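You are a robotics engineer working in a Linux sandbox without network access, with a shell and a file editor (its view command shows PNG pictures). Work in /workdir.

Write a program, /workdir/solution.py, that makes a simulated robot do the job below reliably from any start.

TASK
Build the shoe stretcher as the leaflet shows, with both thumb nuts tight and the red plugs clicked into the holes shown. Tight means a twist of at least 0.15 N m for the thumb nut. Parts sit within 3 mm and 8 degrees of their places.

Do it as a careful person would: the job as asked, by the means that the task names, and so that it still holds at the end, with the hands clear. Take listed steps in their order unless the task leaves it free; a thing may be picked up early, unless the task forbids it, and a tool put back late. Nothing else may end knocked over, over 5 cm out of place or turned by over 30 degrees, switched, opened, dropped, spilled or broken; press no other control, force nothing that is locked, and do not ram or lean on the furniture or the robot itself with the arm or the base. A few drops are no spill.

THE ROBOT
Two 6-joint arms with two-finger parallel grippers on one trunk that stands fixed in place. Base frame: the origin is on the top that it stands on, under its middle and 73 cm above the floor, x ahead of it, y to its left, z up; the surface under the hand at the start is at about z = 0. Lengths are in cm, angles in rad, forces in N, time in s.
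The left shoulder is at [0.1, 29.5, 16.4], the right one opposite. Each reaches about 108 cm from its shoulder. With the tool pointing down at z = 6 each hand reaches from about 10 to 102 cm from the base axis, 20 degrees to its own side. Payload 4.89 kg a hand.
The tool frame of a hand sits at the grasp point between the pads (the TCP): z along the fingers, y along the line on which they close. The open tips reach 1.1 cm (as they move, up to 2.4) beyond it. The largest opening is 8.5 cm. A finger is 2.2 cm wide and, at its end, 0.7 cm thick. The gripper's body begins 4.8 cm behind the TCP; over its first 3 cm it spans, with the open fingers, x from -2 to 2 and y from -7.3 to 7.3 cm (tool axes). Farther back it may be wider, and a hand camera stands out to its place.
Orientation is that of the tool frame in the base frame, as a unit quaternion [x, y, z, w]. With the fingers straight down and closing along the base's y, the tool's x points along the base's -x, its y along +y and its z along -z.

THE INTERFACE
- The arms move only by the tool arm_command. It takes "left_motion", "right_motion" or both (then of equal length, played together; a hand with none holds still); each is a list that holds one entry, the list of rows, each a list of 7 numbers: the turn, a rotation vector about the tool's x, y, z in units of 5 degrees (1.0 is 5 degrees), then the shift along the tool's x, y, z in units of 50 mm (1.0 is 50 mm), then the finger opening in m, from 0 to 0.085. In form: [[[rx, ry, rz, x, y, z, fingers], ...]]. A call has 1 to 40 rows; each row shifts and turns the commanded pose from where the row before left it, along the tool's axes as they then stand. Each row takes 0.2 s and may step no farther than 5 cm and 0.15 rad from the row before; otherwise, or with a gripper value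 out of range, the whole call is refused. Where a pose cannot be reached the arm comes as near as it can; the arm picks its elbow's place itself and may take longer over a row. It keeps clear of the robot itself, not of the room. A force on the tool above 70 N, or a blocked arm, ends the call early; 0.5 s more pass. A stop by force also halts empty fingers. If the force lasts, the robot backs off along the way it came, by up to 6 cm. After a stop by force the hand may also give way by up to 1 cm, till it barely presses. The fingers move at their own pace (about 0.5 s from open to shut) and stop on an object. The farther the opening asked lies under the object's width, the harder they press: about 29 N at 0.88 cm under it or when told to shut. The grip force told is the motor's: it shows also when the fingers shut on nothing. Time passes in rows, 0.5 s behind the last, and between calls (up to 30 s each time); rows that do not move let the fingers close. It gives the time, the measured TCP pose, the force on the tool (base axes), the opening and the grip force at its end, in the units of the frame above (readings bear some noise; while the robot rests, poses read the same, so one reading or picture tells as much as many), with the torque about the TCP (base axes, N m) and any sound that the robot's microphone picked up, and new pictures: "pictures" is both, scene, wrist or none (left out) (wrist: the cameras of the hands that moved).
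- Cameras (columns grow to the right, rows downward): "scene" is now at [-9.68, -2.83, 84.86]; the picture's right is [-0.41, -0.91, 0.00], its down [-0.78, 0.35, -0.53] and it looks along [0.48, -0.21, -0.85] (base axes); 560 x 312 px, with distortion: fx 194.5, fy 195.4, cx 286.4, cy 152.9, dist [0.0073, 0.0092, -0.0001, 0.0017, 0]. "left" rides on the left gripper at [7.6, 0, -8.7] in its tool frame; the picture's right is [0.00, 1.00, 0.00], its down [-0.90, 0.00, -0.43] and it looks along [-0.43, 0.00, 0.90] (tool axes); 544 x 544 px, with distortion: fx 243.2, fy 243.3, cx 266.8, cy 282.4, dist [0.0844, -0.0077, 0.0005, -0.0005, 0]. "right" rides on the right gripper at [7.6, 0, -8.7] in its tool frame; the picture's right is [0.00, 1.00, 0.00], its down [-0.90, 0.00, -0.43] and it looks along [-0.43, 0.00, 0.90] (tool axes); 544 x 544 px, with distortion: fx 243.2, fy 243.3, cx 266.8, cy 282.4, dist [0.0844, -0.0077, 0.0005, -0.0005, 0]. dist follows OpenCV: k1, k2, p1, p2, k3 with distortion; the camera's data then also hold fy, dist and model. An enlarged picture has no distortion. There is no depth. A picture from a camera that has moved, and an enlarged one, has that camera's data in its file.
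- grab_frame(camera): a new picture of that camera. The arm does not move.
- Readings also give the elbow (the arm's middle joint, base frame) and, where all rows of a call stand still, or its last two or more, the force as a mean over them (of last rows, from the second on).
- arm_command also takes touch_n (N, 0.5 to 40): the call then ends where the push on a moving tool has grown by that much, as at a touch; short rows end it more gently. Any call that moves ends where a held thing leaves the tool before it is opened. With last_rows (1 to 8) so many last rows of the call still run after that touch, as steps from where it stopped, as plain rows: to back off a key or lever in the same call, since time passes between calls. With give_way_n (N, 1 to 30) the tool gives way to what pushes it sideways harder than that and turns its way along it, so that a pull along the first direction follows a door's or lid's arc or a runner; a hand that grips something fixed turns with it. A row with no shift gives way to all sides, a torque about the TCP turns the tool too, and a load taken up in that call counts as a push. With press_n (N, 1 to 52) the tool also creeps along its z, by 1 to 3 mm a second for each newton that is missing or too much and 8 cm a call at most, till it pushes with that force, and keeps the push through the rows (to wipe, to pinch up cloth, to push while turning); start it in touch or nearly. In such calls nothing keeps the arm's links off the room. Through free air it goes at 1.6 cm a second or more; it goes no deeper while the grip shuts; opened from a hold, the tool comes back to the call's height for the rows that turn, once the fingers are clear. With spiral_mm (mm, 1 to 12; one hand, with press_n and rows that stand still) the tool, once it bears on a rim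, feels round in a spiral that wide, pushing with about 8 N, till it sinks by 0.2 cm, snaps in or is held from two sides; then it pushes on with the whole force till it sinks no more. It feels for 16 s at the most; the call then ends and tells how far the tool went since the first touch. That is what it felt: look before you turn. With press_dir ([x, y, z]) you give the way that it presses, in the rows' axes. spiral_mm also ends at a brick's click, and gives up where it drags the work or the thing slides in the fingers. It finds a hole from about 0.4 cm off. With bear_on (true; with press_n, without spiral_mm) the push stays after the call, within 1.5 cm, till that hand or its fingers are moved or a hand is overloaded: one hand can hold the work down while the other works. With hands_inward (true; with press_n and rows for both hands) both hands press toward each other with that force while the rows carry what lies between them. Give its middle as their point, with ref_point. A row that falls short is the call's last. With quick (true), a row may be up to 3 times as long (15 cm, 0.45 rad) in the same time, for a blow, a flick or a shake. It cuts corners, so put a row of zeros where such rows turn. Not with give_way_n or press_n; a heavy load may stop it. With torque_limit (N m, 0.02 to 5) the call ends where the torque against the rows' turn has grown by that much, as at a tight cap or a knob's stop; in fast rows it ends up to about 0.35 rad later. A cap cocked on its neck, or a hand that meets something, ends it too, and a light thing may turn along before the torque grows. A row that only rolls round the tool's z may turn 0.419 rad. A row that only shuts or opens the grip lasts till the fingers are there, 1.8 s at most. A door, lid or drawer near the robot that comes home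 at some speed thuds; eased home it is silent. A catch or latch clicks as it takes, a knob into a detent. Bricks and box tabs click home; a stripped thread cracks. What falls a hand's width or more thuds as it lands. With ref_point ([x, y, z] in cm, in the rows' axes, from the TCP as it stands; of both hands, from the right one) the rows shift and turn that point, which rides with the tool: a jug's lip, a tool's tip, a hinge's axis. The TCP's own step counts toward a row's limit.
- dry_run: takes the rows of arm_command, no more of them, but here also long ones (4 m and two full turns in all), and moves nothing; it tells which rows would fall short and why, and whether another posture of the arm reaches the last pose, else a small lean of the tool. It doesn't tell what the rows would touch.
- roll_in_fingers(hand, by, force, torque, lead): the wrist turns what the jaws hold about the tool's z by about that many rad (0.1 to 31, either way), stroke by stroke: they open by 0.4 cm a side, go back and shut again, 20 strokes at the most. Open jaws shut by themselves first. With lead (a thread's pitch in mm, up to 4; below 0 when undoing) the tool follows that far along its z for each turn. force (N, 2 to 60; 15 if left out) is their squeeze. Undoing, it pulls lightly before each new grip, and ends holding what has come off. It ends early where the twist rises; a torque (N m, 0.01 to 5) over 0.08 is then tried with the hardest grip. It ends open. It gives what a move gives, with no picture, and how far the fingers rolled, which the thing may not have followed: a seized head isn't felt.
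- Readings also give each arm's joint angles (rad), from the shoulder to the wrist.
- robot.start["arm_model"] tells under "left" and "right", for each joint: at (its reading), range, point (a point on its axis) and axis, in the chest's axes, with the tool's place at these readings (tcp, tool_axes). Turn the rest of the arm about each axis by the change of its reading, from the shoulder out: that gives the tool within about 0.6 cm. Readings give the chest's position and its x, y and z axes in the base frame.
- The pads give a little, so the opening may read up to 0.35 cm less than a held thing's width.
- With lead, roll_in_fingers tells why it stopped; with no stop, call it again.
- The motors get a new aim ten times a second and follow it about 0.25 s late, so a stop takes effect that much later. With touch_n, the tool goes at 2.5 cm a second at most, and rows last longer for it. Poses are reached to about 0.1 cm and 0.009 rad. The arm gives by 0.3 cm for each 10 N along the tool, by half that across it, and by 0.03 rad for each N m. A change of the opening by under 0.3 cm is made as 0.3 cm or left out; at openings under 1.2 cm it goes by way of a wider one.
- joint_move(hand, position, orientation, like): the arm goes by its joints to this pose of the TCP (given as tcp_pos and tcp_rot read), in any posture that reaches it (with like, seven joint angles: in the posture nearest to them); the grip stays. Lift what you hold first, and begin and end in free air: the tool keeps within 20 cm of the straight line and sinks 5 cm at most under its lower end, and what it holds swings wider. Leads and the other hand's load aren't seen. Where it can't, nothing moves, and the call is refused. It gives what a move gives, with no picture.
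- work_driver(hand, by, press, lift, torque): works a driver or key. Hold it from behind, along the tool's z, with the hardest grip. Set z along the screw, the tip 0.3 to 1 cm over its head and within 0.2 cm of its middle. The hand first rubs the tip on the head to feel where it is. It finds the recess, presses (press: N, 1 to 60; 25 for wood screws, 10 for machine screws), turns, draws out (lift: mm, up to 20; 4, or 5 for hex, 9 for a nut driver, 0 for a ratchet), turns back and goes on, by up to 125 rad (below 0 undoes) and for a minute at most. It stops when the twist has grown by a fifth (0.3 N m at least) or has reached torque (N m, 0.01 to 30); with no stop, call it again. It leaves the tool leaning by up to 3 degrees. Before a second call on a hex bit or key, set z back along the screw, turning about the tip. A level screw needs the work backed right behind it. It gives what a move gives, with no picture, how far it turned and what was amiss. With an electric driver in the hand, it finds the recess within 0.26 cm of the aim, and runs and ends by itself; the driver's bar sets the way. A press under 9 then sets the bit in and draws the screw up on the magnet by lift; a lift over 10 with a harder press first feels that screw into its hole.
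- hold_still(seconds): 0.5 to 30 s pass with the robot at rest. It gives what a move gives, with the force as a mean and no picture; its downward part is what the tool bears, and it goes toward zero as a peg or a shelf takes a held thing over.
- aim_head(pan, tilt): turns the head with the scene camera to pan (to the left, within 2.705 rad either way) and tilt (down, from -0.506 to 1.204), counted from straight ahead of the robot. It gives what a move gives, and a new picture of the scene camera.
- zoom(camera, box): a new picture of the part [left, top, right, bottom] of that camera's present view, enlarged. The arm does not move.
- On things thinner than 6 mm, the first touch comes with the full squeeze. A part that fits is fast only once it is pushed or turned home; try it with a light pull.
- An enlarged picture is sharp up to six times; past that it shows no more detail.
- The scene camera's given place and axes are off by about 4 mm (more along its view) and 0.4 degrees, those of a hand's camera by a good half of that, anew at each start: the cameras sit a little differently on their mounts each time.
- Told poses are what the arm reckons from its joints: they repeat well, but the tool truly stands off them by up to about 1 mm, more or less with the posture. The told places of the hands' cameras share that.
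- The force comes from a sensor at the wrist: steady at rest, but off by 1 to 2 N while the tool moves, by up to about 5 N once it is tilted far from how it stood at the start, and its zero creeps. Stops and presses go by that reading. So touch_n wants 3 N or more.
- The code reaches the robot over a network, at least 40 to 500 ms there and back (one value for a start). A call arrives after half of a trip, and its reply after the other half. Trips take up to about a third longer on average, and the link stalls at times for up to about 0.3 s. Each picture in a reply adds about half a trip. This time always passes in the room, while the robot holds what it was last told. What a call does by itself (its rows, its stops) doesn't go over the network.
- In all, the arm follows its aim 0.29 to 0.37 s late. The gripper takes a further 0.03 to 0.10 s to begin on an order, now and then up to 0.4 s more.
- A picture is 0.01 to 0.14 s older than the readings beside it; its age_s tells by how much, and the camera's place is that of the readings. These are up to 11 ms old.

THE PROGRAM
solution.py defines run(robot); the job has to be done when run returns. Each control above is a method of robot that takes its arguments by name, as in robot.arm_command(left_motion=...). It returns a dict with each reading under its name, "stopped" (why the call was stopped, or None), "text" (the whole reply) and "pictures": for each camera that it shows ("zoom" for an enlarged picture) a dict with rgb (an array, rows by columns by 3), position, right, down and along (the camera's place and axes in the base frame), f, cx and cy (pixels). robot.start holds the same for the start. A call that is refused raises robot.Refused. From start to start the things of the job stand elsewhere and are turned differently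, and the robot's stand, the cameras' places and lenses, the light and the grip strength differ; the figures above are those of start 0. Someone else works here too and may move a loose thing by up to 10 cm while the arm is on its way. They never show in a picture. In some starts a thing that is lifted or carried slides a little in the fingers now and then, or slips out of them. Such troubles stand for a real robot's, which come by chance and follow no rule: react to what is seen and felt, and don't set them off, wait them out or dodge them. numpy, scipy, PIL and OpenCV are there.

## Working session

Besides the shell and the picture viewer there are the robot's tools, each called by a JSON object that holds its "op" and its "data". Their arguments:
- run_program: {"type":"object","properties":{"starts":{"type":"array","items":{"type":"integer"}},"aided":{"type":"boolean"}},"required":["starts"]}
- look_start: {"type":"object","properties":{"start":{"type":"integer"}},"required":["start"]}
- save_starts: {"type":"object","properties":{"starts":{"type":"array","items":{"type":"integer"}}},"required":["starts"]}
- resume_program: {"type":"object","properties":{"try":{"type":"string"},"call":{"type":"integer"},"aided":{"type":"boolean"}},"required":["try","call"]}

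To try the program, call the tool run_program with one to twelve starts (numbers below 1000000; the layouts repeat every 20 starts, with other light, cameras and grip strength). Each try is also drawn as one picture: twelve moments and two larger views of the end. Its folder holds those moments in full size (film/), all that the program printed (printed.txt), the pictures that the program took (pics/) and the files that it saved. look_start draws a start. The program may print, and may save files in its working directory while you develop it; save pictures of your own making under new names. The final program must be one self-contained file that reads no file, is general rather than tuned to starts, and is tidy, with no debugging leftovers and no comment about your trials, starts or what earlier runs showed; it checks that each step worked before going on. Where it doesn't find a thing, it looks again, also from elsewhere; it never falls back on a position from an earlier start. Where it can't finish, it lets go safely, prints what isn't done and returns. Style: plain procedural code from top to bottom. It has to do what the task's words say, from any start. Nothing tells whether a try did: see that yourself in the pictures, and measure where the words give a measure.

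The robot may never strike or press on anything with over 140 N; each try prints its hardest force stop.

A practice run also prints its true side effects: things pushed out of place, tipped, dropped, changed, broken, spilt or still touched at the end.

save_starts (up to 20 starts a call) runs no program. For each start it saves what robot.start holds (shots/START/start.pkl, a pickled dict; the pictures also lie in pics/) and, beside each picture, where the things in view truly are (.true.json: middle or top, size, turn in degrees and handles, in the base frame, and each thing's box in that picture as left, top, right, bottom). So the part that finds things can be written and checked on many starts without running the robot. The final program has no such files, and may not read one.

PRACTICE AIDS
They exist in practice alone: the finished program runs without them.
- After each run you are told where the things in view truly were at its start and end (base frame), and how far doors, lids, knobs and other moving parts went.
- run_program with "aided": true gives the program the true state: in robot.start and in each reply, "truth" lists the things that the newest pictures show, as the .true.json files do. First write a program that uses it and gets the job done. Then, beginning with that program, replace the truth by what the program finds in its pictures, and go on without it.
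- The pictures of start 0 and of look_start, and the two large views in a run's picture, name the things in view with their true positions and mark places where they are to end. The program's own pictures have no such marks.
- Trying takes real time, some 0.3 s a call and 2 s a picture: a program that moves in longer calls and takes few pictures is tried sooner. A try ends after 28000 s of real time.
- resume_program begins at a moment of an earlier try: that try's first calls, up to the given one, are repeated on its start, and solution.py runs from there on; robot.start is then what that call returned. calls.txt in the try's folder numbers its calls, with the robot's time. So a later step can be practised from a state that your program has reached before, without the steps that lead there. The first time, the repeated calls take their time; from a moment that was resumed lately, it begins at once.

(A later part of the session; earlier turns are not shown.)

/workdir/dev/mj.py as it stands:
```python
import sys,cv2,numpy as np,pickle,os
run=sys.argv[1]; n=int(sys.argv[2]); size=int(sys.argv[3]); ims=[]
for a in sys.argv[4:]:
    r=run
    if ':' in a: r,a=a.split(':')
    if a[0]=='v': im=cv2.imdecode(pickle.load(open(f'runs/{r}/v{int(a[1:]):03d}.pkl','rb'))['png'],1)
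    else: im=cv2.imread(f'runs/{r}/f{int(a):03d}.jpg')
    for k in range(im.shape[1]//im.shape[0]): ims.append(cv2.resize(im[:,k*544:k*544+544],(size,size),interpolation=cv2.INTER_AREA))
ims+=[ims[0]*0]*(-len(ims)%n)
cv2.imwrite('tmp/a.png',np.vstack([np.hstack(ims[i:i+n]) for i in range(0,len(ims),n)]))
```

```bash
cd /workdir && python dev/mj.py 021_start610 3 540 v269 v275 v276 v272 v273 021_start602:v078 && sed -n '367,620p' runs/021_start611/log.txt | grep -v " dry " | grep -v "choose_hold fitting_holds.*-> None" | cut -c1-230 | head -120
```

```text
PRINT FORCED DROP nut 2
   #300 t639 L 9  [22.71 -3.7  12.05] y-130.8 F[0.29, -1.34, -0.2] T[0.18, 0.06, 0.02] w1.06 g0.1 
PRINT fit_nut: the nut 2 is not in the fingers
== clear_hands [1130s]
== fit_nut (quick) nut 2
== find nut 2 [1130s]
   #301 t645 L 21  [40.83 18.19 62.97] y0.3 F[-0.49, -0.85, 0.25] T[0.2, -0.04, 0.03] w1.06 g0.1 
   #303 t650 R 16  [34.01  2.45 22.1 ] y-0.3 F[-0.38, -0.24, 0.08] T[0.11, -0.11, -0.04] w6.0 g0.0 
  jdg085 v[84] spindle q 0.58 [28.92 -3.19  1.03] yaw -76.5 lean [-0.4 -0.1] | moved [-0.02  0.06  0.03] [ 0.  -0.4  0. ] | true-fit [-0.07 -0.    0.05] yaw -77.0 tilt 0
   #307 t655 R 8  [34.11 -9.71 21.98] y0.1 F[-0.39, -1.0, 0.65] T[0.05, -0.09, -0.02] w6.0 g0.2 
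  jdg086 v[86] spindle q 0.55 [28.86 -3.18  1.01] yaw -76.7 lean [-0.1  0.3] | moved [-0.   -0.05  0.01] [-0.3  0.  -0.2] | true-fit [-0.05 -0.    0.04] yaw -77.0 tilt 0
  search v[83, 85] nut 2 (2s): 0.38 [15.73 -9.68  0.92] yaw -130.8 lean [ 74.9 -33.6] ; 0.35 [15.74 -9.68  0.93] yaw -151.6 lean [ 75.  -33.1] ; 0.27 [ 15.89 -10.58   0.68] yaw 117.0 lean [-35.5 -17.2]  | true-fit [-0.04  0.11  0.
  best087 v[83, 85] nut q 0.38 [15.73 -9.68  0.92] yaw -130.8 lean [ 74.9 -33.6] | moved [-0. -0. -0.] [ 0. -0. -0.] | true-fit [-0.04  0.11  0.08] yaw 149.0 tilt 90
   #311 t662 R 11  [20.41 -4.72 13.29] y49.5 F[-0.26, -0.07, -0.34] T[0.07, -0.05, -0.01] w6.0 g0.0 
   #314 t666 R 7  [ 14.34 -11.58  12.23] y49.5 F[-0.3, -0.39, -0.58] T[0.02, 0.01, 0.0] w6.0 g0.1 
   #317 t672 R 13  [ 16.28 -11.7   12.35] y118.2 F[-0.53, -0.09, -0.31] T[-0.01, -0.09, -0.01] w6.0 g0.1 
  search v[87, 88, 89] nut 2 (4s): 0.32 [15.81 -9.49  1.1 ] yaw 54.3 lean [-76.3  45.5] FLIP ; 0.16 [14.86 -9.62 -0.21] yaw -76.2 lean [36.8 13.8] ; 0.16 [ 16.05 -11.02   0.57] yaw 157.3 lean [-37.3 -52.8]  | true-fit [-0.05 -0.11
  best088 v[87, 88, 89] nut q 0.32 [15.81 -9.49  1.1 ] yaw 54.3 lean [-76.3  45.5] FLIP | moved [0. 0. 0.] [ 0.  0. -0.] | true-fit [-0.05 -0.11  0.01] yaw 149.0 tilt 90
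  search v[87, 88, 89] nut 2 (9s): 0.35 [15.79 -9.54  1.15] yaw -54.3 lean [ 75.7 -46.9] ; 0.35 [15.79 -9.54  1.14] yaw -54.7 lean [ 75.7 -46.5] ; 0.31 [15.81 -9.49  1.09] yaw 117.2 lean [-76.4  45.5] FLIP  | true-fit [-0.02 -0.06
  best089 v[87, 88, 89] nut q 0.35 [15.79 -9.54  1.15] yaw -54.3 lean [ 75.7 -46.9] | moved [ 0.  0. -0.] [ 0. -0. -0.] | true-fit [-0.02 -0.06 -0.06] yaw 149.0 tilt 90
   #320 t684 R 8  [31.46 -7.94 13.89] y93.5 F[-0.09, -0.09, -0.29] T[0.05, -0.03, 0.01] w6.0 g0.0 
   #323 t688 R 7  [ 31.85 -17.04  12.33] y93.5 F[-0.31, -0.26, -0.45] T[-0.04, -0.03, 0.0] w6.0 g0.1 
   #325 t693 R 17  [ 41.07 -18.2   63.  ] y-0.3 F[-0.95, -0.3, 0.26] T[0.05, -0.06, -0.01] w6.0 g0.0 
   #327 t699 L 19  [ 39.04 -13.33  13.83] y15.3 F[-0.03, -1.2, 0.06] T[0.12, -0.04, 0.01] w1.06 g0.1 
  search v[90, 91, 92] nut 2 (3s): 0.28 [ 30.35 -13.18   3.96] yaw 43.6 lean [-17.8  85.6] ; 0.27 [ 32.12 -13.12   3.48] yaw -160.8 lean [ 18.9 -85. ] ; 0.25 [ 30.41 -13.53   3.73] yaw 8.7 lean [-17.8  85.8]  | true-fit [-0.13 10.
  best090 v[90, 91, 92] nut q 0.28 [ 30.35 -13.18   3.96] yaw 43.6 lean [-17.8  85.6] | moved [-0.  0. -0.] [ 0. -0. -0.] | true-fit [-0.13 10.34  3.21] yaw -37.0 tilt 0
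  search v[90, 91, 92] nut 2 (8s): 0.28 [ 30.35 -13.18   3.96] yaw 43.6 lean [-17.8  85.6] ; 0.26 [ 32.12 -13.07   3.23] yaw -155.6 lean [ 19.1 -86.6] ; 0.25 [ 30.41 -13.53   3.73] yaw 8.7 lean [-17.8  85.8]  | true-fit [-0.13 10.
  best091 v[90, 91, 92] nut q 0.28 [ 30.35 -13.18   3.96] yaw 43.6 lean [-17.8  85.6] | moved [-0.  0. -0.] [ 0. -0. -0.] | true-fit [-0.13 10.34  3.21] yaw -37.0 tilt 0
   #329 t715 L 19  [41.1  18.06 62.96] y-0.3 F[-0.92, -0.9, 0.58] T[0.21, -0.09, 0.01] w1.06 g0.1 
   #331 t719 R 15  [30.05 -8.14 24.02] y45.8 F[-0.05, 0.18, -0.18] T[0.05, -0.03, 0.0] w6.0 g0.0 
  jdg092 v[94] spindle q 0.55 [28.97 -3.21  1.03] yaw -76.8 lean [-0.6 -0.6] | moved [0.05 0.07 0.03] [ 0.5 -0.7 -0.1] | true-fit [-0.11  0.    0.07] yaw -77.0 tilt 0
   #335 t724 R 7  [ 30.03 -20.01  23.94] y46.0 F[-0.39, -0.3, 0.09] T[-0.04, -0.07, 0.04] w6.0 g0.0 
  jdg093 v[96] spindle q 0.50 [28.98 -3.3   1.06] yaw -77.1 lean [-1.  -1.5] | moved [0.13 0.03 0.06] [ 1.2 -1.3 -0.3] | true-fit [-0.1   0.06  0.09] yaw -77.0 tilt 0
  search v[93, 95] nut 2 (2s): 0.37 [ 20.78 -32.71   3.03] yaw 175.5 lean [  1.7 -77.9] FLIP ; 0.37 [ 21.28 -30.8    1.98] yaw -44.7 lean [25.3 13.2] ; 0.34 [ 21.4  -32.42   3.07] yaw 50.3 lean [-45.3  19.8]  | true-fit [-6.06 22.
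  best094 v[93, 95] nut q 0.37 [ 20.78 -32.71   3.03] yaw 175.5 lean [  1.7 -77.9] FLIP | moved [0. 0. 0.] [-0. -0. -0.] | true-fit [-6.06 22.49 -1.78] yaw 149.0 tilt 90
   #339 t731 R 7  [ 26.16 -26.82  15.07] y51.6 F[-0.03, -0.39, -0.94] T[0.01, -0.01, 0.0] w6.0 g0.2 
   #346 t741 R 31  [ 22.91 -31.97  13.1 ] y-154.1 F[-0.23, 0.1, -0.47] T[-0.01, -0.01, 0.0] w6.0 g0.1 
   #352 t750 R 24  [ 40.88 -17.8   62.98] y0.0 F[-0.53, -0.08, -0.14] T[0.03, -0.06, -0.02] w6.0 g0.0 
   #354 t757 L 24  [ 24.58 -39.87  15.33] y-68.0 F[-0.05, -1.32, -0.29] T[0.11, -0.01, 0.03] w1.06 g0.0 
  search v[97, 98, 99] nut 2 (4s): 0.29 [ 21.83 -32.71   1.58] yaw -120.3 lean [  3.1 -87.4] ; 0.22 [ 19.89 -32.39   0.32] yaw 178.9 lean [  3.  -86.6] FLIP ; 0.18 [ 21.13 -33.32   3.12] yaw -178.3 lean [  0.4 -75.9] FLIP  | true-
  best095 v[97, 98, 99] nut q 0.29 [ 21.83 -32.71   1.58] yaw -120.3 lean [  3.1 -87.4] | moved [0. 0. 0.] [ 0. -0. -0.] | true-fit [-5.73 22.53 -0.51] yaw 149.0 tilt 90
  search v[97, 98, 99] nut 2 (18s): 0.28 [ 21.8  -32.77   1.  ] yaw 136.0 lean [  2.5 -87.4] ; 0.27 [ 22.35 -33.3    3.02] yaw 52.1 lean [-1.6 86.5] FLIP ; 0.25 [ 22.37 -33.72   2.92] yaw 39.0 lean [-4.5 86.3] FLIP  | true-fit [-5
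  best096 v[97, 98, 99] nut q 0.28 [ 21.8  -32.77   1.  ] yaw 136.0 lean [  2.5 -87.4] | moved [-0.  0.  0.] [-0.  0. -0.] | true-fit [-5.71 22.59  0.07] yaw 149.0 tilt 90
   #356 t779 L 24  [41.02 17.76 63.23] y0.2 F[-0.18, -0.39, 0.05] T[0.11, 0.02, 0.01] w1.06 g0.0 
   #358 t784 R 17  [ 29.09 -31.72  16.75] y-7.7 F[0.1, -0.08, -0.56] T[0.01, -0.02, -0.01] w6.0 g0.0 
   #364 t792 R 22  [ 22.83 -31.84  14.69] y129.3 F[-0.12, -0.01, -0.5] T[0.06, -0.02, 0.0] w6.0 g0.1 
   #371 t801 R 21  [ 40.86 -18.05  62.99] y-0.2 F[-0.95, 0.05, -0.16] T[0.02, -0.05, 0.0] w6.0 g0.1 
   #373 t808 L 23  [ 24.48 -37.78  16.93] y-67.6 F[-0.01, -1.14, 0.55] T[0.08, 0.03, 0.03] w1.06 g0.0 
  search v[100, 101, 102] nut 2 (4s): 0.23 [ 21.78 -32.69   0.58] yaw -157.7 lean [  2.4 -85.8] ; 0.20 [ 21.21 -31.47  -0.37] yaw -93.1 lean [63.1  5.1] ; 0.20 [ 21.42 -32.1   -0.07] yaw 84.5 lean [-37.2  -1.8]  | true-fit [-5.68 
  best097 v[100, 101, 102] nut q 0.23 [ 21.78 -32.69   0.58] yaw -157.7 lean [  2.4 -85.8] | moved [0. 0. 0.] [ 0.  0. -0.] | true-fit [-5.68 22.51  0.47] yaw 149.0 tilt 90
  search v[100, 101, 102] nut 2 (13s): 0.28 [ 21.82 -33.89   1.06] yaw -166.4 lean [  2.8 -86.5] ; 0.23 [ 21.78 -32.69   0.58] yaw -157.7 lean [  2.4 -85.8] ; 0.22 [ 20.39 -32.35   1.19] yaw -140.7 lean [  6.2 -85.2] FLIP  | true-
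  best098 v[100, 101, 102] nut q 0.28 [ 21.82 -33.89   1.06] yaw -166.4 lean [  2.8 -86.5] | moved [0. 0. 0.] [-0.  0. -0.] | true-fit [-5.72 23.72 -0.  ] yaw 149.0 tilt 90
   #376 t829 L 19  [30.05 20.   24.17] y-45.8 F[0.2, -0.3, -0.62] T[0.16, 0.07, 0.0] w1.06 g0.0 
   #379 t833 L 8  [30.    7.94 24.03] y-45.9 F[-0.21, -0.92, -0.57] T[0.12, 0.03, 0.0] w1.06 g0.1 
  jdg099 v[105] spindle q 0.54 [28.92 -3.27  1.02] yaw -76.5 lean [-0.5 -0.2] | moved [0.04 0.02 0.02] [ 0.1 -0.5  0.6] | true-fit [-0.07  0.07  0.06] yaw -77.0 tilt 0
  search v[103, 104] nut 2 (1s): 0.30 [15.71 -9.81  0.84] yaw -136.5 lean [ 72.8 -43.5] ; 0.25 [ 14.69 -11.4    0.94] yaw -131.9 lean [ 70.7 -48.2] FLIP ; 0.22 [ 15.89 -10.88   0.37] yaw 133.0 lean [-45.9 -25.8]  | true-fit [0.05 
  best100 v[103, 104] nut q 0.30 [15.71 -9.81  0.84] yaw -136.5 lean [ 72.8 -43.5] | moved [0. 0. 0.] [0. 0. 0.] | true-fit [0.05 0.21 0.2 ] yaw 149.0 tilt 90
   #382 t840 L 15  [41.04 18.   62.97] y-0.1 F[-0.61, -0.41, 0.15] T[0.06, -0.06, 0.0] w1.06 g0.1 
   #384 t844 R 12  [ 38.97 -10.08  33.03] y-0.1 F[-0.14, -0.43, 0.51] T[0.11, -0.1, -0.03] w6.0 g0.1 
  jdg101 v[107] spindle q 0.55 [28.88 -3.2   1.  ] yaw -76.6 lean [ 0.1 -0.1] | moved [-0.05 -0.02  0.  ] [ 0.1  0.1 -0. ] | true-fit [-0.03  0.03  0.04] yaw -77.0 tilt 0
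   #388 t849 R 7  [ 39.04 -21.99  32.98] y0.3 F[-0.62, -0.91, 0.1] T[-0.01, -0.06, -0.01] w6.0 g0.2 
  jdg102 v[109] spindle q 0.56 [28.9  -3.14  1.  ] yaw -76.5 lean [ 0.3 -0.3] | moved [-0.05  0.04 -0.  ] [0.3 0.3 0.1] | true-fit [-0.04 -0.01  0.03] yaw -77.0 tilt 0
  search v[106, 108] nut 2 (2s): 0.36 [ 20.82 -31.96  -0.27] yaw -5.0 lean [-26.4  14.6] ; 0.36 [ 20.82 -31.96  -0.27] yaw -5.0 lean [-26.4  14.6] ; 0.34 [ 21.39 -30.01   1.78] yaw -80.9 lean [66.2  5.3]  | true-fit [-5.59 21.46  
  best103 v[106, 108] nut q 0.36 [ 20.82 -31.96  -0.27] yaw -5.0 lean [-26.4  14.6] | moved [0. 0. 0.] [-0.  0.  0.] | true-fit [-5.59 21.46  0.76] yaw 149.0 tilt 90
   #392 t857 R 11  [ 28.27 -33.29  12.52] y-12.9 F[-0.33, -0.12, -0.54] T[-0.05, -0.05, 0.0] w6.0 g0.1 
   #399 t866 R 22  [ 22.42 -30.8   12.37] y-150.2 F[0.21, -0.19, -0.49] T[0.04, 0.04, -0.02] w6.0 g0.0 
   #405 t874 R 24  [ 41.02 -18.05  62.97] y-0.1 F[-0.75, -0.05, -0.16] T[0.05, -0.07, 0.0] w6.0 g0.1 
   #407 t881 L 24  [ 23.74 -38.79  12.85] y-68.2 F[0.02, -1.31, 0.05] T[0.14, 0.03, 0.0] w1.06 g0.1 
  search v[110, 111, 112] nut 2 (4s): 0.20 [ 21.27 -33.14  -0.21] yaw 145.2 lean [ -0.2 -85.7] ; 0.18 [ 20.78 -31.56  -0.05] yaw -10.3 lean [-10.1  23.9] ; 0.18 [ 20.78 -31.56  -0.05] yaw -10.3 lean [-10.1  23.9]  | true-fit [-5.1
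  best104 v[110, 111, 112] nut q 0.20 [ 21.27 -33.14  -0.21] yaw 145.2 lean [ -0.2 -85.7] | moved [0. 0. 0.] [0. 0. 0.] | true-fit [-5.17 22.94  1.26] yaw 149.0 tilt 90
  search v[110, 111, 112] nut 2 (10s): 0.27 [ 21.78 -32.83   0.96] yaw -149.5 lean [  2.5 -87.8] ; 0.25 [ 21.77 -32.6    1.03] yaw 116.2 lean [  2.7 -87.6] ; 0.21 [ 20.38 -32.22   1.53] yaw -170.9 lean [  2.1 -87.8] FLIP  | true-f
  best105 v[110, 111, 112] nut q 0.27 [ 21.78 -32.83   0.96] yaw -149.5 lean [  2.5 -87.8] | moved [0. 0. 0.] [ 0. -0.  0.] | true-fit [-5.68 22.65  0.12] yaw 149.0 tilt 90
   #409 t900 L 24  [41.25 17.86 63.08] y-0.3 F[-0.44, -0.49, 0.19] T[0.12, -0.03, 0.0] w1.06 g0.0 
   #411 t906 R 18  [ 27.79 -32.1   13.28] y34.4 F[0.09, -0.3, -0.67] T[0.05, -0.03, 0.01] w6.0 g0.1 
   #423 t919 R 31  [ 26.77 -35.54  12.19] y-171.7 F[-0.19, 0.01, -0.49] T[0.0, -0.04, -0.01] w6.0 g0.1 
   #425 t927 R 27  [ 40.92 -17.77  62.86] y0.1 F[-0.55, 0.02, -0.05] T[0.0, -0.05, -0.01] w6.0 g0.1 
   #427 t933 L 23  [ 29.36 -36.52  13.43] y-0.2 F[-0.02, -1.18, -0.1] T[0.09, 0.03, 0.03] w1.06 g0.0 
  search v[113, 114, 115] nut 2 (4s): 0.27 [ 21.85 -33.94   1.58] yaw 156.3 lean [  2.9 -86.7] ; 0.23 [ 21.1  -36.17   1.38] yaw 16.7 lean [-3.1 87.5] ; 0.18 [ 21.58 -35.65  -0.3 ] yaw -0.8 lean [-2.4 -3.1]  | true-fit [-5.76 23.7
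  best106 v[113, 114, 115] nut q 0.27 [ 21.85 -33.94   1.58] yaw 156.3 lean [  2.9 -86.7] | moved [-0.  0.  0.] [-0.  0.  0.] | true-fit [-5.76 23.76 -0.52] yaw 149.0 tilt 90
  search v[113, 114, 115] nut 2 (10s): 0.27 [ 21.85 -33.94   1.58] yaw 156.3 lean [  2.9 -86.7] ; 0.23 [ 21.76 -32.83   1.48] yaw 157.4 lean [  4.2 -84.1] ; 0.22 [ 21.38 -33.4    1.44] yaw -153.2 lean [  0.  -84.7]  | true-fit [-5
  best107 v[113, 114, 115] nut q 0.27 [ 21.85 -33.94   1.58] yaw 156.3 lean [  2.9 -86.7] | moved [-0.  0.  0.] [-0.  0.  0.] | true-fit [-5.76 23.76 -0.52] yaw 149.0 tilt 90
   #430 t951 L 20  [38.73 22.06 33.03] y0.2 F[-0.29, 0.22, 0.56] T[0.06, -0.04, -0.01] w1.06 g0.0 
  jdg108 v[117] spindle q 0.56 [28.9  -3.3   1.02] yaw -76.6 lean [-0.6  0.4] | moved [ 0.14 -0.02  0.02] [-0.5 -0.5 -0.1] | true-fit [-0.08  0.09  0.07] yaw -77.0 tilt 0
   #434 t956 L 8  [38.97  9.99 32.96] y-0.2 F[0.06, -0.45, 0.5] T[-0.02, 0.06, 0.01] w1.06 g0.0 
  jdg109 v[119] spindle q 0.58 [28.91 -3.3   1.03] yaw -76.4 lean [-0.6  0. ] | moved [ 0.03 -0.02  0.03] [-0.2 -0.6  0.1] | true-fit [-0.06  0.09  0.07] yaw -77.0 tilt 0
  search v[116, 118] nut 2 (2s): 0.37 [30.93 -2.79  6.47] yaw -3.3 lean [-2.3 -0.9] ; 0.37 [30.93 -2.79  6.47] yaw -3.3 lean [-2.3 -0.9] ; 0.24 [ 14.89 -11.02   1.66] yaw -123.9 lean [ 71.3 -42.7] FLIP  | true-fit [-0.02  0.06  0.
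  best110 v[116, 118] nut q 0.37 [30.93 -2.79  6.47] yaw -3.3 lean [-2.3 -0.9] | moved [0. 0. 0.] [-0.  0.  0.] | true-fit [-0.02  0.06  0.03] yaw -37.0 tilt 0
   #437 t963 L 12  [40.9  17.92 62.96] y-0.1 F[-0.64, -0.56, 0.46] T[0.12, -0.07, 0.0] w1.06 g0.1 
   #439 t968 R 16  [36.84  2.27 19.53] y40.6 F[0.01, 0.36, -0.53] T[0.03, -0.02, 0.0] w6.0 g0.0 
   #442 t972 R 7  [29.76 -3.9  17.34] y41.0 F[-0.47, -0.09, -0.72] T[-0.08, -0.02, -0.01] w6.0 g0.0 
   #445 t977 R 13  [31.51 -4.29 17.31] y109.4 F[-0.28, -0.06, -0.65] T[0.0, -0.04, -0.01] w6.0 g0.1 
  search v[120, 121, 122] nut 2 (2s): 0.55 [30.96 -2.69  6.53] yaw 35.7 lean [-2.1  0.1] ; 0.55 [30.96 -2.69  6.54] yaw 136.6 lean [-2.1 -0.2] ; 0.52 [31.07 -2.68  6.54] yaw 178.2 lean [-1.6 -4.8]  | true-fit [-0.06 -0.04 -0.03] y
  best111 v[120, 121, 122] nut q 0.55 [30.96 -2.69  6.53] yaw 35.7 lean [-2.1  0.1] | moved [ 0. -0.  0.] [-0.  0. -0.] | true-fit [-0.06 -0.04 -0.03] yaw -37.0 tilt 0
  search v[120, 121, 122] nut 2 (4s): 0.55 [30.96 -2.69  6.53] yaw -142.2 lean [-2.2 -0.2] ; 0.55 [30.96 -2.7   6.54] yaw 117.6 lean [-2.5 -0.2] ; 0.55 [30.95 -2.68  6.53] yaw 19.8 lean [-1.8  0.3]  | true-fit [-0.06 -0.04 -0.03] 
  best112 v[120, 121, 122] nut q 0.55 [30.96 -2.69  6.53] yaw -142.2 lean [-2.2 -0.2] | moved [-0.  0.  0.] [ 0. -0. -0.] | true-fit [-0.06 -0.04 -0.03] yaw -37.0 tilt 0
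== inspect right spindle [1489s]
   #448 t986 R 13  [33.72  4.38 16.7 ] y44.7 F[-0.51, -0.35, -0.56] T[0.08, -0.07, -0.01] w6.0 g0.1 
  jdg113 v[123] spindle q 0.55 [28.91 -3.22  1.02] yaw -76.5 lean [-0.3  0.2] | moved [-0.04  0.01  0.02] [-0.2 -0.2 -0. ] | true-fit [-0.07  0.03  0.05] yaw -77.0 tilt 0
== take right nut 2 [1498s]
== inspect right nut 2 [1498s]
   #451 t990 R 6  [36.67  2.09 19.48] y41.2 F[-0.18, -0.16, -0.64] T[-0.02, -0.06, -0.01] w6.0 g0.0 
  jdg114 v[124] nut q 0.91 [30.95 -2.62  6.53] yaw 35.7 lean [-0. -0.] | moved [ 0.02  0.04 -0.  ] [-0.  0. -0.] | true-fit [-0.05 -0.08 -0.03] yaw -37.0 tilt 0
   choose_hold fitting_holds right nut 2 at [30.95 -2.62  6.53] yaw 35.7 lean [ 0. -0.] 12 goals (2s) -> tool [30.95 -2.62  9.5 ] yaw -144.3 lean [ 0. -0.] FLIP w 2.3 open 4.1 goal tool [26.88 -3.69  8.85] yaw -136.5 lean [-0.  0.
   #455 t995 R 7  [30.99 -2.59 12.27] y35.5 F[-0.26, 0.04, -0.8] T[0.02, 0.01, -0.01] w4.07 g0.1 
   #456 t997 R 5 {'touch_n': 8} [30.97 -2.59 11.04] y35.5 F[-0.15, 0.07, -0.33] T[-0.01, -0.02, 0.01] w4.07 g0.2 
  jdg115 v[124, 125] nut q 0.83 [30.96 -2.66  6.55] yaw 35.4 lean [-1.4 -0.1] | moved [-0.02 -0.03  0.02] [-1.2  0.8 -0.3] | true-fit [-0.06 -0.06 -0.05] yaw -37.0 tilt 0
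  jdg116 v[125] nut q 0.82 [30.98 -2.65  6.52] yaw 35.2 lean [-1.4 -0.1] | moved [ 0.02 -0.01 -0.03] [-0.   0.  -0.2] | true-fit [-0.08 -0.06 -0.02] yaw -37.0 tilt 0
   #458 t1000 R 3  [30.87 -2.6  11.04] y35.5 F[-0.36, -0.01, -0.41] T[0.02, -0.04, 0.0] w4.07 g0.1 
   #459 t1002 R 6 {'touch_n': 6} [30.86 -2.6   9.58] y35.5 F[-0.05, 0.46, -0.16] T[-0.05, 0.0, 0.0] w4.07 g0.0 
   #460 t1004 R 1  [30.91 -2.63  9.61] y35.5 F[1.17, -0.78, 0.34] T[-0.06, -0.08, -0.01] w2.13 g37.3 
   #461 t1006 R 6  [30.85 -2.67 11.02] y35.5 F[-0.44, 0.17, -6.25] T[-0.1, -0.19, -0.01] w2.13 g36.9 
   #462 t1008 R 3  [30.95 -2.59 12.29] y35.5 F[-0.34, -0.06, -6.27] T[-0.08, -0.15, -0.01] w2.13 g37.1 
  fit117 v[126] nut q 0.90 [31.03 -2.51  9.17] yaw 35.5 lean [-0.1 -0.6] | moved [ 0.04  0.03 -0.09] [-0.2 -0.3  0.1] | true-fit [-0.12 -0.09  0.03] yaw -33.0 tilt 2
   <- take [26.88 -3.69  5.88] yaw 43.5 lean [-0.  0.]
== put_on right spindle [1524s]
== sight_seat right spindle [1527s]
   #466 t1012 R 6  [34.98 -3.57 12.3 ] y43.7 F[-0.6, 0.04, -6.33] T[-0.05, -0.21, -0.01] w2.13 g37.1 
  fit118 v[127] spindle q 0.07 [29.66 -3.41  1.  ] yaw -75.6 lean [ 0.1 -0.2] | moved [ 0.38  0.66 -0.  ] [0.2 0.1 0.9] | true-fit [ 2.87 -1.04  2.65] yaw -68.0 tilt 2
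   #469 t1016 R 9  [27.46  4.42 12.28] y43.7 F[0.07, -0.25, -6.31] T[0.02, -0.14, 0.0] w2.13 g36.7 
  fit119 v[128] spindle q 0.18 [29.81 -2.67  1.03] yaw -75.8 lean [-0.4 -0.9] | moved [-0.31  0.98  0.03] [ 0.8 -0.6  0.6] | true-fit [-4.86  6.09  2.66] yaw -68.0 tilt 2
```

View /workdir/tmp/a.png

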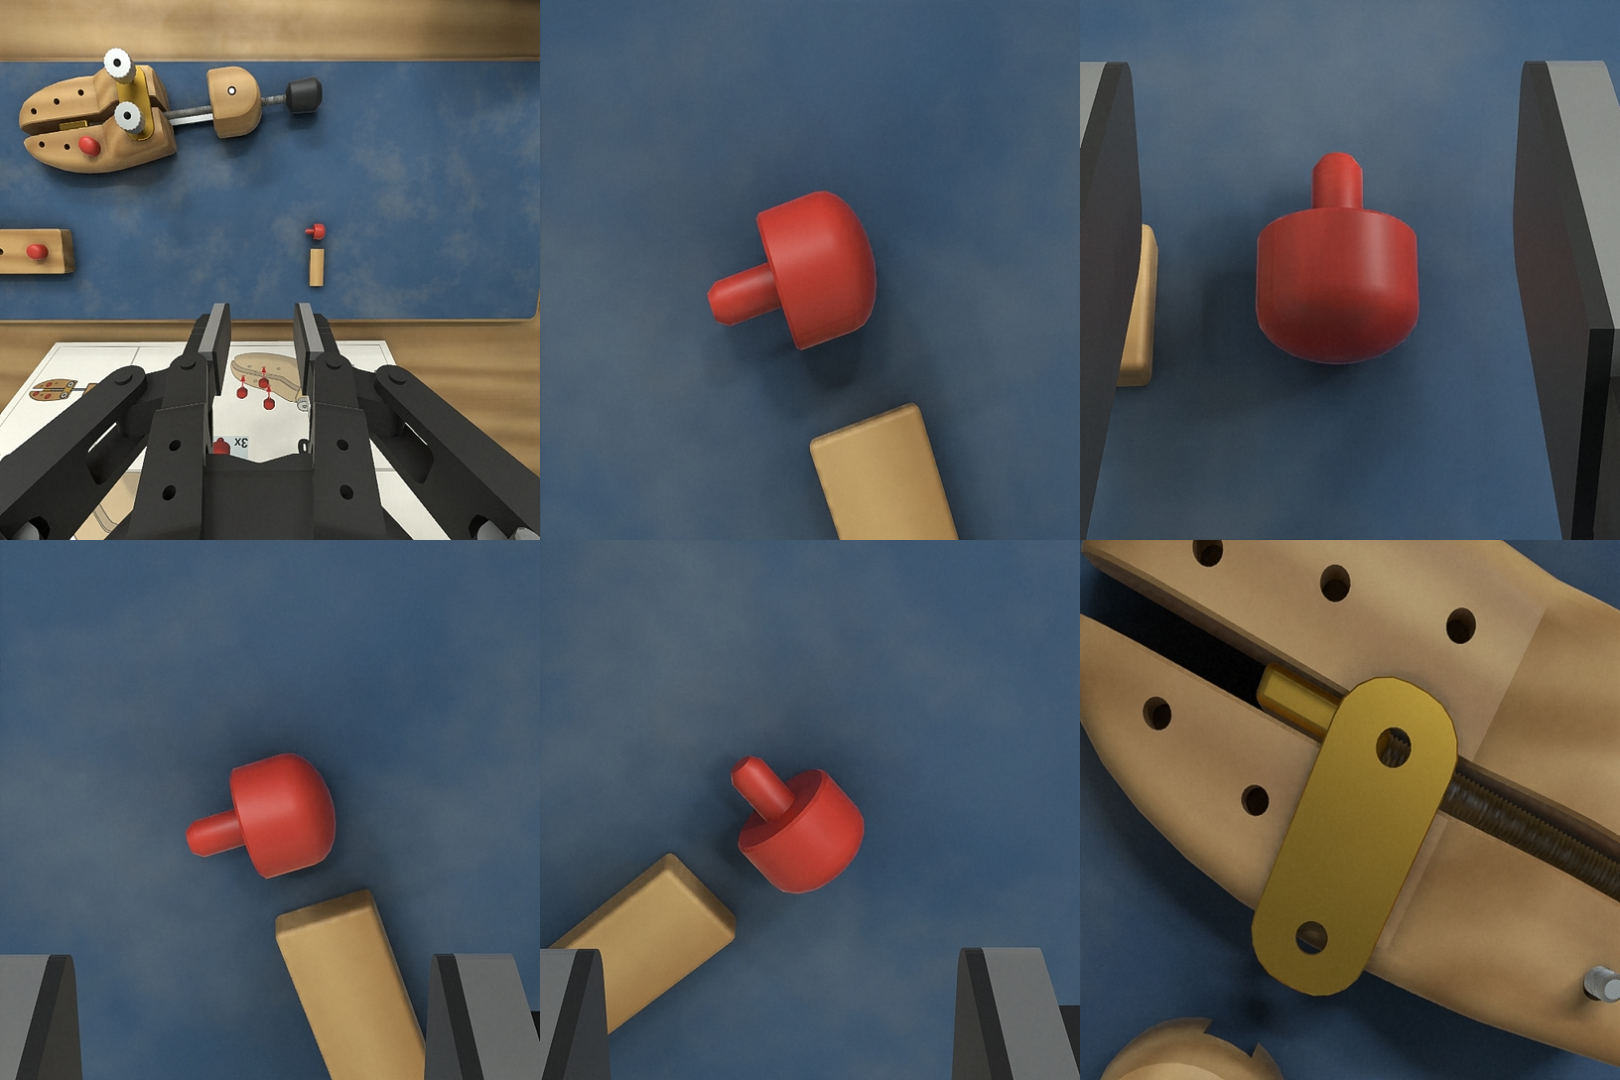

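```bash
cd /workdir && ls && wc -l src/*.py && cat mk.sh && cat src/10_geometry.py src/20_models.py
```

```text
__pycache__
dev
mk.sh
pics
runs
shots
solution.py
src
start0
tmp
  198 src/10_geometry.py
  101 src/20_models.py
  223 src/30_motion.py
  183 src/40_fitting.py
  124 src/50_search.py
  368 src/60_parts.py
  408 src/70_handling.py
  207 src/80_task.py
 1812 total
#!/bin/bash
# usage: mk.sh [extra files]  -> solution.py
cd /workdir; cat src/*.py "$@" > solution.py; python -m py_compile solution.py && wc -l solution.py
"""Builds the shoe stretcher as its leaflet shows.

The parts are found by fitting models of their shapes to the pictures of the hand cameras. Each one is gripped, measured
in the fingers, lowered onto its seat by touch and checked there. Lengths are in cm, poses are 4 x 4 matrices.
"""
from contextlib import suppress
from functools import cache
from itertools import chain, islice, product
from types import SimpleNamespace as Record

import cv2
import numpy as np
from numpy.linalg import inv, norm
from scipy.optimize import least_squares
from scipy.spatial import ConvexHull
from scipy.spatial.transform import Rotation

# ---------------------------------------------------------------- poses

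UP = np.array([0.0, 0.0, 1.0])
DOWN = np.diag([-1.0, 1.0, -1.0])


def turn(vector):
    return Rotation.from_rotvec(vector).as_matrix()


def turn_vector(matrix):
    return Rotation.from_matrix(matrix).as_rotvec()


def frame(position=(0, 0, 0), rotation=np.eye(3)):
    pose = np.eye(4)
    pose[:3, :3], pose[:3, 3] = rotation, position
    return pose


def flat(position, yaw=0.0):
    return frame(position, turn(UP * yaw))


def nudge(vector):
    """The pose that a six-vector (shift, rotation vector) stands for."""
    return frame(vector[:3], turn(vector[3:]))


def six(pose):
    return np.r_[pose[:3, 3], turn_vector(pose[:3, :3])]


def shifted(pose, shift):
    return frame(pose[:3, 3] + shift, pose[:3, :3])


def above(pose, height):
    return shifted(pose, UP * height)


def at_height(pose, height):
    return above(pose, height - pose[2, 3])


def apply(pose, points):
    return np.asarray(points, float) @ pose[:3, :3].T + pose[:3, 3]


def unit(vectors):
    return vectors / np.maximum(norm(vectors, axis=-1, keepdims=True), 1e-9)


def wrap(angle):
    return (angle + np.pi) % (2 * np.pi) - np.pi


def yaw_of(pose):
    return np.arctan2(pose[1, 0], pose[0, 0])


def swing(a, b):
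    """The smallest rotation vector that turns direction a into direction b."""
    axis = np.cross(a, b)
    return unit(axis) * np.arctan2(norm(axis), np.dot(a, b))


def gap(a, b):
    """Distance and angle between two poses."""
    return norm(a[:3, 3] - b[:3, 3]), norm(turn_vector(a[:3, :3].T @ b[:3, :3]))


# ---------------------------------------------------------------- shapes

BLUE, WOOD, BRASS, GREY, RED, ANY = range(6)


def box(xs, ys, zs):
    return np.array([(x, y, z) for x in xs for y in ys for z in zs], float)


def around(points, margin):
    """The points, each shifted by margin along all axes."""
    points = np.reshape(points, (-1, 1, 3))
    return (points + np.vstack([np.eye(3), -np.eye(3)]) * margin).reshape(-1, 3)


def lathe(profile, centre=(0, 0, 0), along_x=False, sides=20):
    """Points of a round body; profile lists (height, radius)."""
    angles = np.arange(sides) * 2 * np.pi / sides
    points = np.array([(r * np.cos(a), r * np.sin(a), h) for h, r in profile for a in angles])
    return (points[:, [2, 0, 1]] if along_x else points) + centre


def cut(points, normal, level):
    """Points of that part of a convex body which lies beyond a plane."""
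    points = points[ConvexHull(points).vertices]
    height = points @ normal - level
    kept, lost = height >= 0, height < 0
    share = height[kept, None] / (height[kept, None] - height[lost])
    crossings = points[kept, None] + (points[lost] - points[kept, None]) * share[..., None]
    return np.vstack([points[kept], crossings.reshape(-1, 3)])


def depth_in(planes, points):
    return -(points @ planes[:, :3].T + planes[:, 3]).max(axis=-1)


def hull_edges(hull, spacing):
    """Samples of a hull's edges: point, tangent, both face normals and length."""
    samples = []
    for i, corners in enumerate(hull.simplices):
        for k, j in enumerate(hull.neighbors[i]):
            n1, n2 = hull.equations[i, :3], hull.equations[j, :3]
            if j > i and n1 @ n2 < 0.99995:
                a, b = hull.points[np.delete(corners, k)]
                length = norm(b - a)
                count = max(1, round(length / spacing))
                samples += [(*(a + (b - a) * (s + 0.5) / count), *((b - a) / length), *n1, *n2,
                             length / count) for s in range(count)]
    return np.array(samples)


def hull_skin(hull, count):
    """Evenly spread points on a hull, with their normals."""
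    corners = hull.points[hull.simplices]
    area = norm(np.cross(corners[:, 1] - corners[:, 0], corners[:, 2] - corners[:, 0]), axis=1)
    chosen = np.searchsorted(np.cumsum(area), (np.arange(count) + 0.5) / count * area.sum())
    mix = np.random.default_rng(0).dirichlet([1, 1, 1], count)
    return np.einsum("nk,nkd->nd", mix, corners[chosen]), hull.equations[chosen, :3]


def planes_of(points):
    return np.unique(ConvexHull(points).equations.round(5), axis=0)


def shape(solids, holes=(), spacing=0.25):
    """A model made of convex solids (points, shade, weight of its edges) and holes (centre, radius, 1 if on top)."""
    hulls = [ConvexHull(points) for points, _, _ in solids]
    planes = [planes_of(points) for points, _, _ in solids]
    edges, skin = [], []
    for index, (hull, (_, shade, weight)) in enumerate(zip(hulls, solids)):
        rim = hull_edges(hull, spacing)
        spots, normals = hull_skin(hull, int(hull.area * 3) + 8)
        for neighbour in planes[:index] + planes[index + 1:]:
            point, n1, n2 = rim[:, 0:3], rim[:, 6:9], rim[:, 9:12]
            rim = rim[np.maximum(depth_in(neighbour, point + 0.06 * n1 - 0.02 * n2),
                                 depth_in(neighbour, point + 0.06 * n2 - 0.02 * n1)) < 0]
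            free = depth_in(neighbour, spots + 0.03 * normals) < 0
            spots, normals = spots[free], normals[free]
        rim[:, 12] *= weight / spacing
        edges.append(rim)
        skin.append(np.column_stack([spots, normals, np.full(len(spots), shade)]))
    skin = np.vstack(skin)
    for centre, radius, side in holes:
        edges.append([(*(centre + radius * np.array([np.cos(a), np.sin(a), 0])), -np.sin(a), np.cos(a), 0,
                       *UP * side, *UP * side, 2) for a in np.arange(16) * np.pi / 8])
        skin = skin[norm(skin[:, :3] - centre, axis=1) > radius + 0.1]
    edges, corners = np.vstack(edges), np.vstack([hull.points[hull.vertices] for hull in hulls])
    n1, n2, middle = edges[:, 6:9], edges[:, 9:12], (corners.min(0) + corners.max(0)) / 2
    return Record(solids=list(solids), holes=list(holes), planes=planes, corners=corners, middle=middle,
                  radius=norm(corners - middle, axis=1).max(), point=edges[:, 0:3], tangent=edges[:, 3:6],
                  n1=n1, n2=n2, weight=edges[:, 12], sharp=((n1 * n2).sum(1) < 0.8) | (n1 == n2).all(1),
                  skin=skin[:, :3], skin_normal=skin[:, 3:6], shade=skin[:, 6].astype(int))


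def obstacle(pieces):
    """A model that only takes up room."""
    return Record(solids=[(points, ANY, 0) for points in pieces], planes=[planes_of(points) for points in pieces],
                  corners=np.vstack(pieces))


def hidden(points, eye, model, margin=-0.02):
    """Which points the model, grown by margin, hides from the eye (all in the model's frame)."""
    result = np.zeros(len(points), bool)
    for planes in model.planes:
        start = points @ planes[:, :3].T + planes[:, 3] - margin
        rate = planes[:, :3] @ eye + planes[:, 3] - margin - start
        cross = -start / np.where(np.abs(rate) < 1e-9, 1e-9, rate)
        result |= (np.where(rate < 0, cross, 0).max(1).clip(0) < np.where(rate >= 0, cross, 1).min(1).clip(max=1))
    return result


# ---------------------------------------------------------------- the parts (cm)

BOARD_TOP = 1.0
STUD_Y, STUD_TOP = 2.1, 5.9
HEEL_PIN_X, HEEL_PIN_TOP = -9.2, 4.4
TOE_X, BUTT_X = 13.5, -18.3
KNOB = np.array([-16.3, 0, 1.56])
SEAT = 0.38
HUMP, TOE_TOP, PLATE_THICK = 4.2, 2.6, 0.3
PLUG_HOLES = [(5.8, 0.5), (8.4, 0.0), (10.9, -0.6)]
PLUG_PIN = 0.9


def spindle_model():
    """Origin between the studs at foot level, x toward the toe."""
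    solids = []
    for side in (1, -1):
        solids += [(lathe([(0.3, 0.29), (5.75, 0.3), (STUD_TOP, 0.2)], (0, side * STUD_Y, 0)), GREY, 1),
                   (lathe([(0.3, 0.3), (0.82, 0.3), (1.07, 0.15)], (7, side * 2, 0)), GREY, 1)]
    return shape(solids + [
        (lathe([(2.5, 0.35), (4.2, 0.35), (HEEL_PIN_TOP, 0.23)], (HEEL_PIN_X, 0, 0)), GREY, 1),
        (box((-1.36, 1.36), (-3.09, 3.09), (0, 0.3)), GREY, 1),
        (box((6.13, 7.89), (-2.8, 2.8), (0, 0.3)), GREY, 1),
        (box((-7.62, 6.13), (-0.45, 0.45), (0, 0.3)), GREY, 1),
        (box((-10.79, -7.62), (-0.59, 0.59), (0, 2.5)), GREY, 1),
        (box((6.23, 9.17), (-0.39, 0.39), (0.49, 2.27)), BRASS, 1),
        (lathe([(-14.48, 0.36), (6.23, 0.36)], (0, 0, KNOB[2]), True), GREY, 0.3),
        (lathe([(-18.25, 0.94), (-17.56, 1.55), (-15.06, 1.4), (-14.48, 0.5)], (0, 0, KNOB[2]), True), GREY, 0.5)])


def half_model(side):
    """Origin at the foot of the stud hole, x toward the toe; side is 1 for the left half, -1 for the right."""
    def loft(sections):
        points = []
        for x, outer, top in sections:
            wide, tall = min(1, (outer + 1.6) / 2), min(1, top / TOE_TOP)
            points += [(x, side * y, z) for y, z in [
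                (-1.6, 0), (-1.6, top - 0.1), (-1.5, top), (outer - 0.55 * wide, top),
                (outer - 0.17 * wide, top - 0.42 * tall), (outer, top - 1.21 * tall), (outer, 0.89 * tall),
                (outer - 0.23 * wide, 0)]]
        return np.array(points), WOOD, 0.5

    rear = loft([(-2, 1.47, 4), (-1.6, 1.52, HUMP), (2.03, 2.03, HUMP), (4.43, 2.3, TOE_TOP)])
    toe = loft([(4.43, 2.3, TOE_TOP), (6.78, 2.32, TOE_TOP), (9.11, 1.99, TOE_TOP), (11.31, 1.21, TOE_TOP),
                (12.65, 0.32, 2.31), (13.49, -0.69, 1.54)])
    plug_holes = [((x, side * y, TOE_TOP), 0.29, 1) for x, y in PLUG_HOLES]
    return shape([rear, toe], [((0, 0, HUMP), 0.35, 1), *plug_holes])


def heel_model():
    """Origin at the foot of the hole, x toward the flat face."""
    points = list(lathe([(4.1, 0.42)], sides=8))
    for z, r, front in [(0, 2.4, 2.1), (0.42, 2.6, 2.39), (2.22, 2.6, 2.39), (3.32, 2.46, 2.22), (3.9, 2.19, 2.02)]:
        points += [(-0.2 - r * np.sin(a), r * np.cos(a), z) for a in np.linspace(0, np.pi, 13)]
        points += [(x, side * y, z) for x, y in [(front - 0.2, r), (front, r - 0.2)] for side in (1, -1)]
    arch = [cut(np.array(points), *plane) for plane in [(UP, 2.2), ([0, 1, 0], 0.7), ([0, -1, 0], 0.7)]]
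    return shape([(piece, WOOD, 0.5) for piece in arch], [((0, 0, 4.1), 0.4, 1), ((0, 0, 2.2), 0.4, -1)])


def plate_model():
    ends = np.vstack([lathe([(0, 1.4), (PLATE_THICK, 1.4)], (0, side * 1.94, 0)) for side in (1, -1)])
    return shape([(ends, BRASS, 1)], [((0, side * STUD_Y, PLATE_THICK), 0.37, 1) for side in (1, -1)])


def nut_model():
    """Origin under the hub."""
    disc, hub = lathe([(0.44, 1.16), (1.4, 1.16)], sides=36), lathe([(0, 0.65), (0.44, 0.65)])
    return shape([(disc, GREY, 1), (hub, GREY, 1)], [((0, 0, 1.4), 0.33, 1), ((0, 0, 0), 0.33, -1)])


def plug_model():
    """Origin under the head."""
    return shape([(lathe([(0, 0.85), (0.73, 0.85), (1.12, 0.66), (1.34, 0.31)], sides=28), RED, 1),
                  (lathe([(-PLUG_PIN, 0.25), (0, 0.25)]), RED, 0.2)])


MODELS = {"spindle": spindle_model(), "left half": half_model(1), "right half": half_model(-1), "heel": heel_model(),
          "plate": plate_model(), "nut": nut_model(), "plug": plug_model(),
          "block": shape([(box((-7, 7), (-2.5, 2.5), (0, 1.8)), WOOD, 1)])}
LEAFLET = obstacle([np.array([(x, y, z) for x, z in [(0, 0), (15.3, 26.5), (19.3, 0)] for y in (-21.5, 21.5)])])
DRAWING = np.array([4.0, -15.0, 7.0])


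def tip_reach(opening):
    """How far the fingertips stand beyond the TCP."""
    return np.interp(opening, [0, 2, 3.5, 5, 6.5, 8.5], [2.41, 2.44, 2.32, 2.14, 1.82, 1.12])


@cache
def gripper_model(opening, with_camera=False):
    """Palm, pads and links of a gripper, in the tool frame."""
    tip, inner = tip_reach(opening), opening / 2
    solids = [box((-3.8, 3.8), (-4.5, 4.5), (-16, -7.5)), box((-1.6, 1.6), (-4.5, 4.5), (-7.5, -5.2))]
    for mirror in ([1, 1, 1], [1, -1, 1]):
        solids.append(box((-1.1, 1.1), (inner, inner + 0.72), (tip - 3.8, tip)) * mirror)
        solids.append(np.vstack([box((-0.9, 0.9), (inner + 0.3, inner + 1.3), [tip - 0.8]),
                                 box((-1.4, 1.4), (inner + 0.3, inner + 2.8), [tip - 4.4]),
                                 box((-2, 2), (0.3 + inner / 2, 4.8 + inner / 2), [-5.5])]) * mirror)
    return obstacle(solids + [box((4, 10.5), (-3, 3), (-12, -7))] * with_camera)
```

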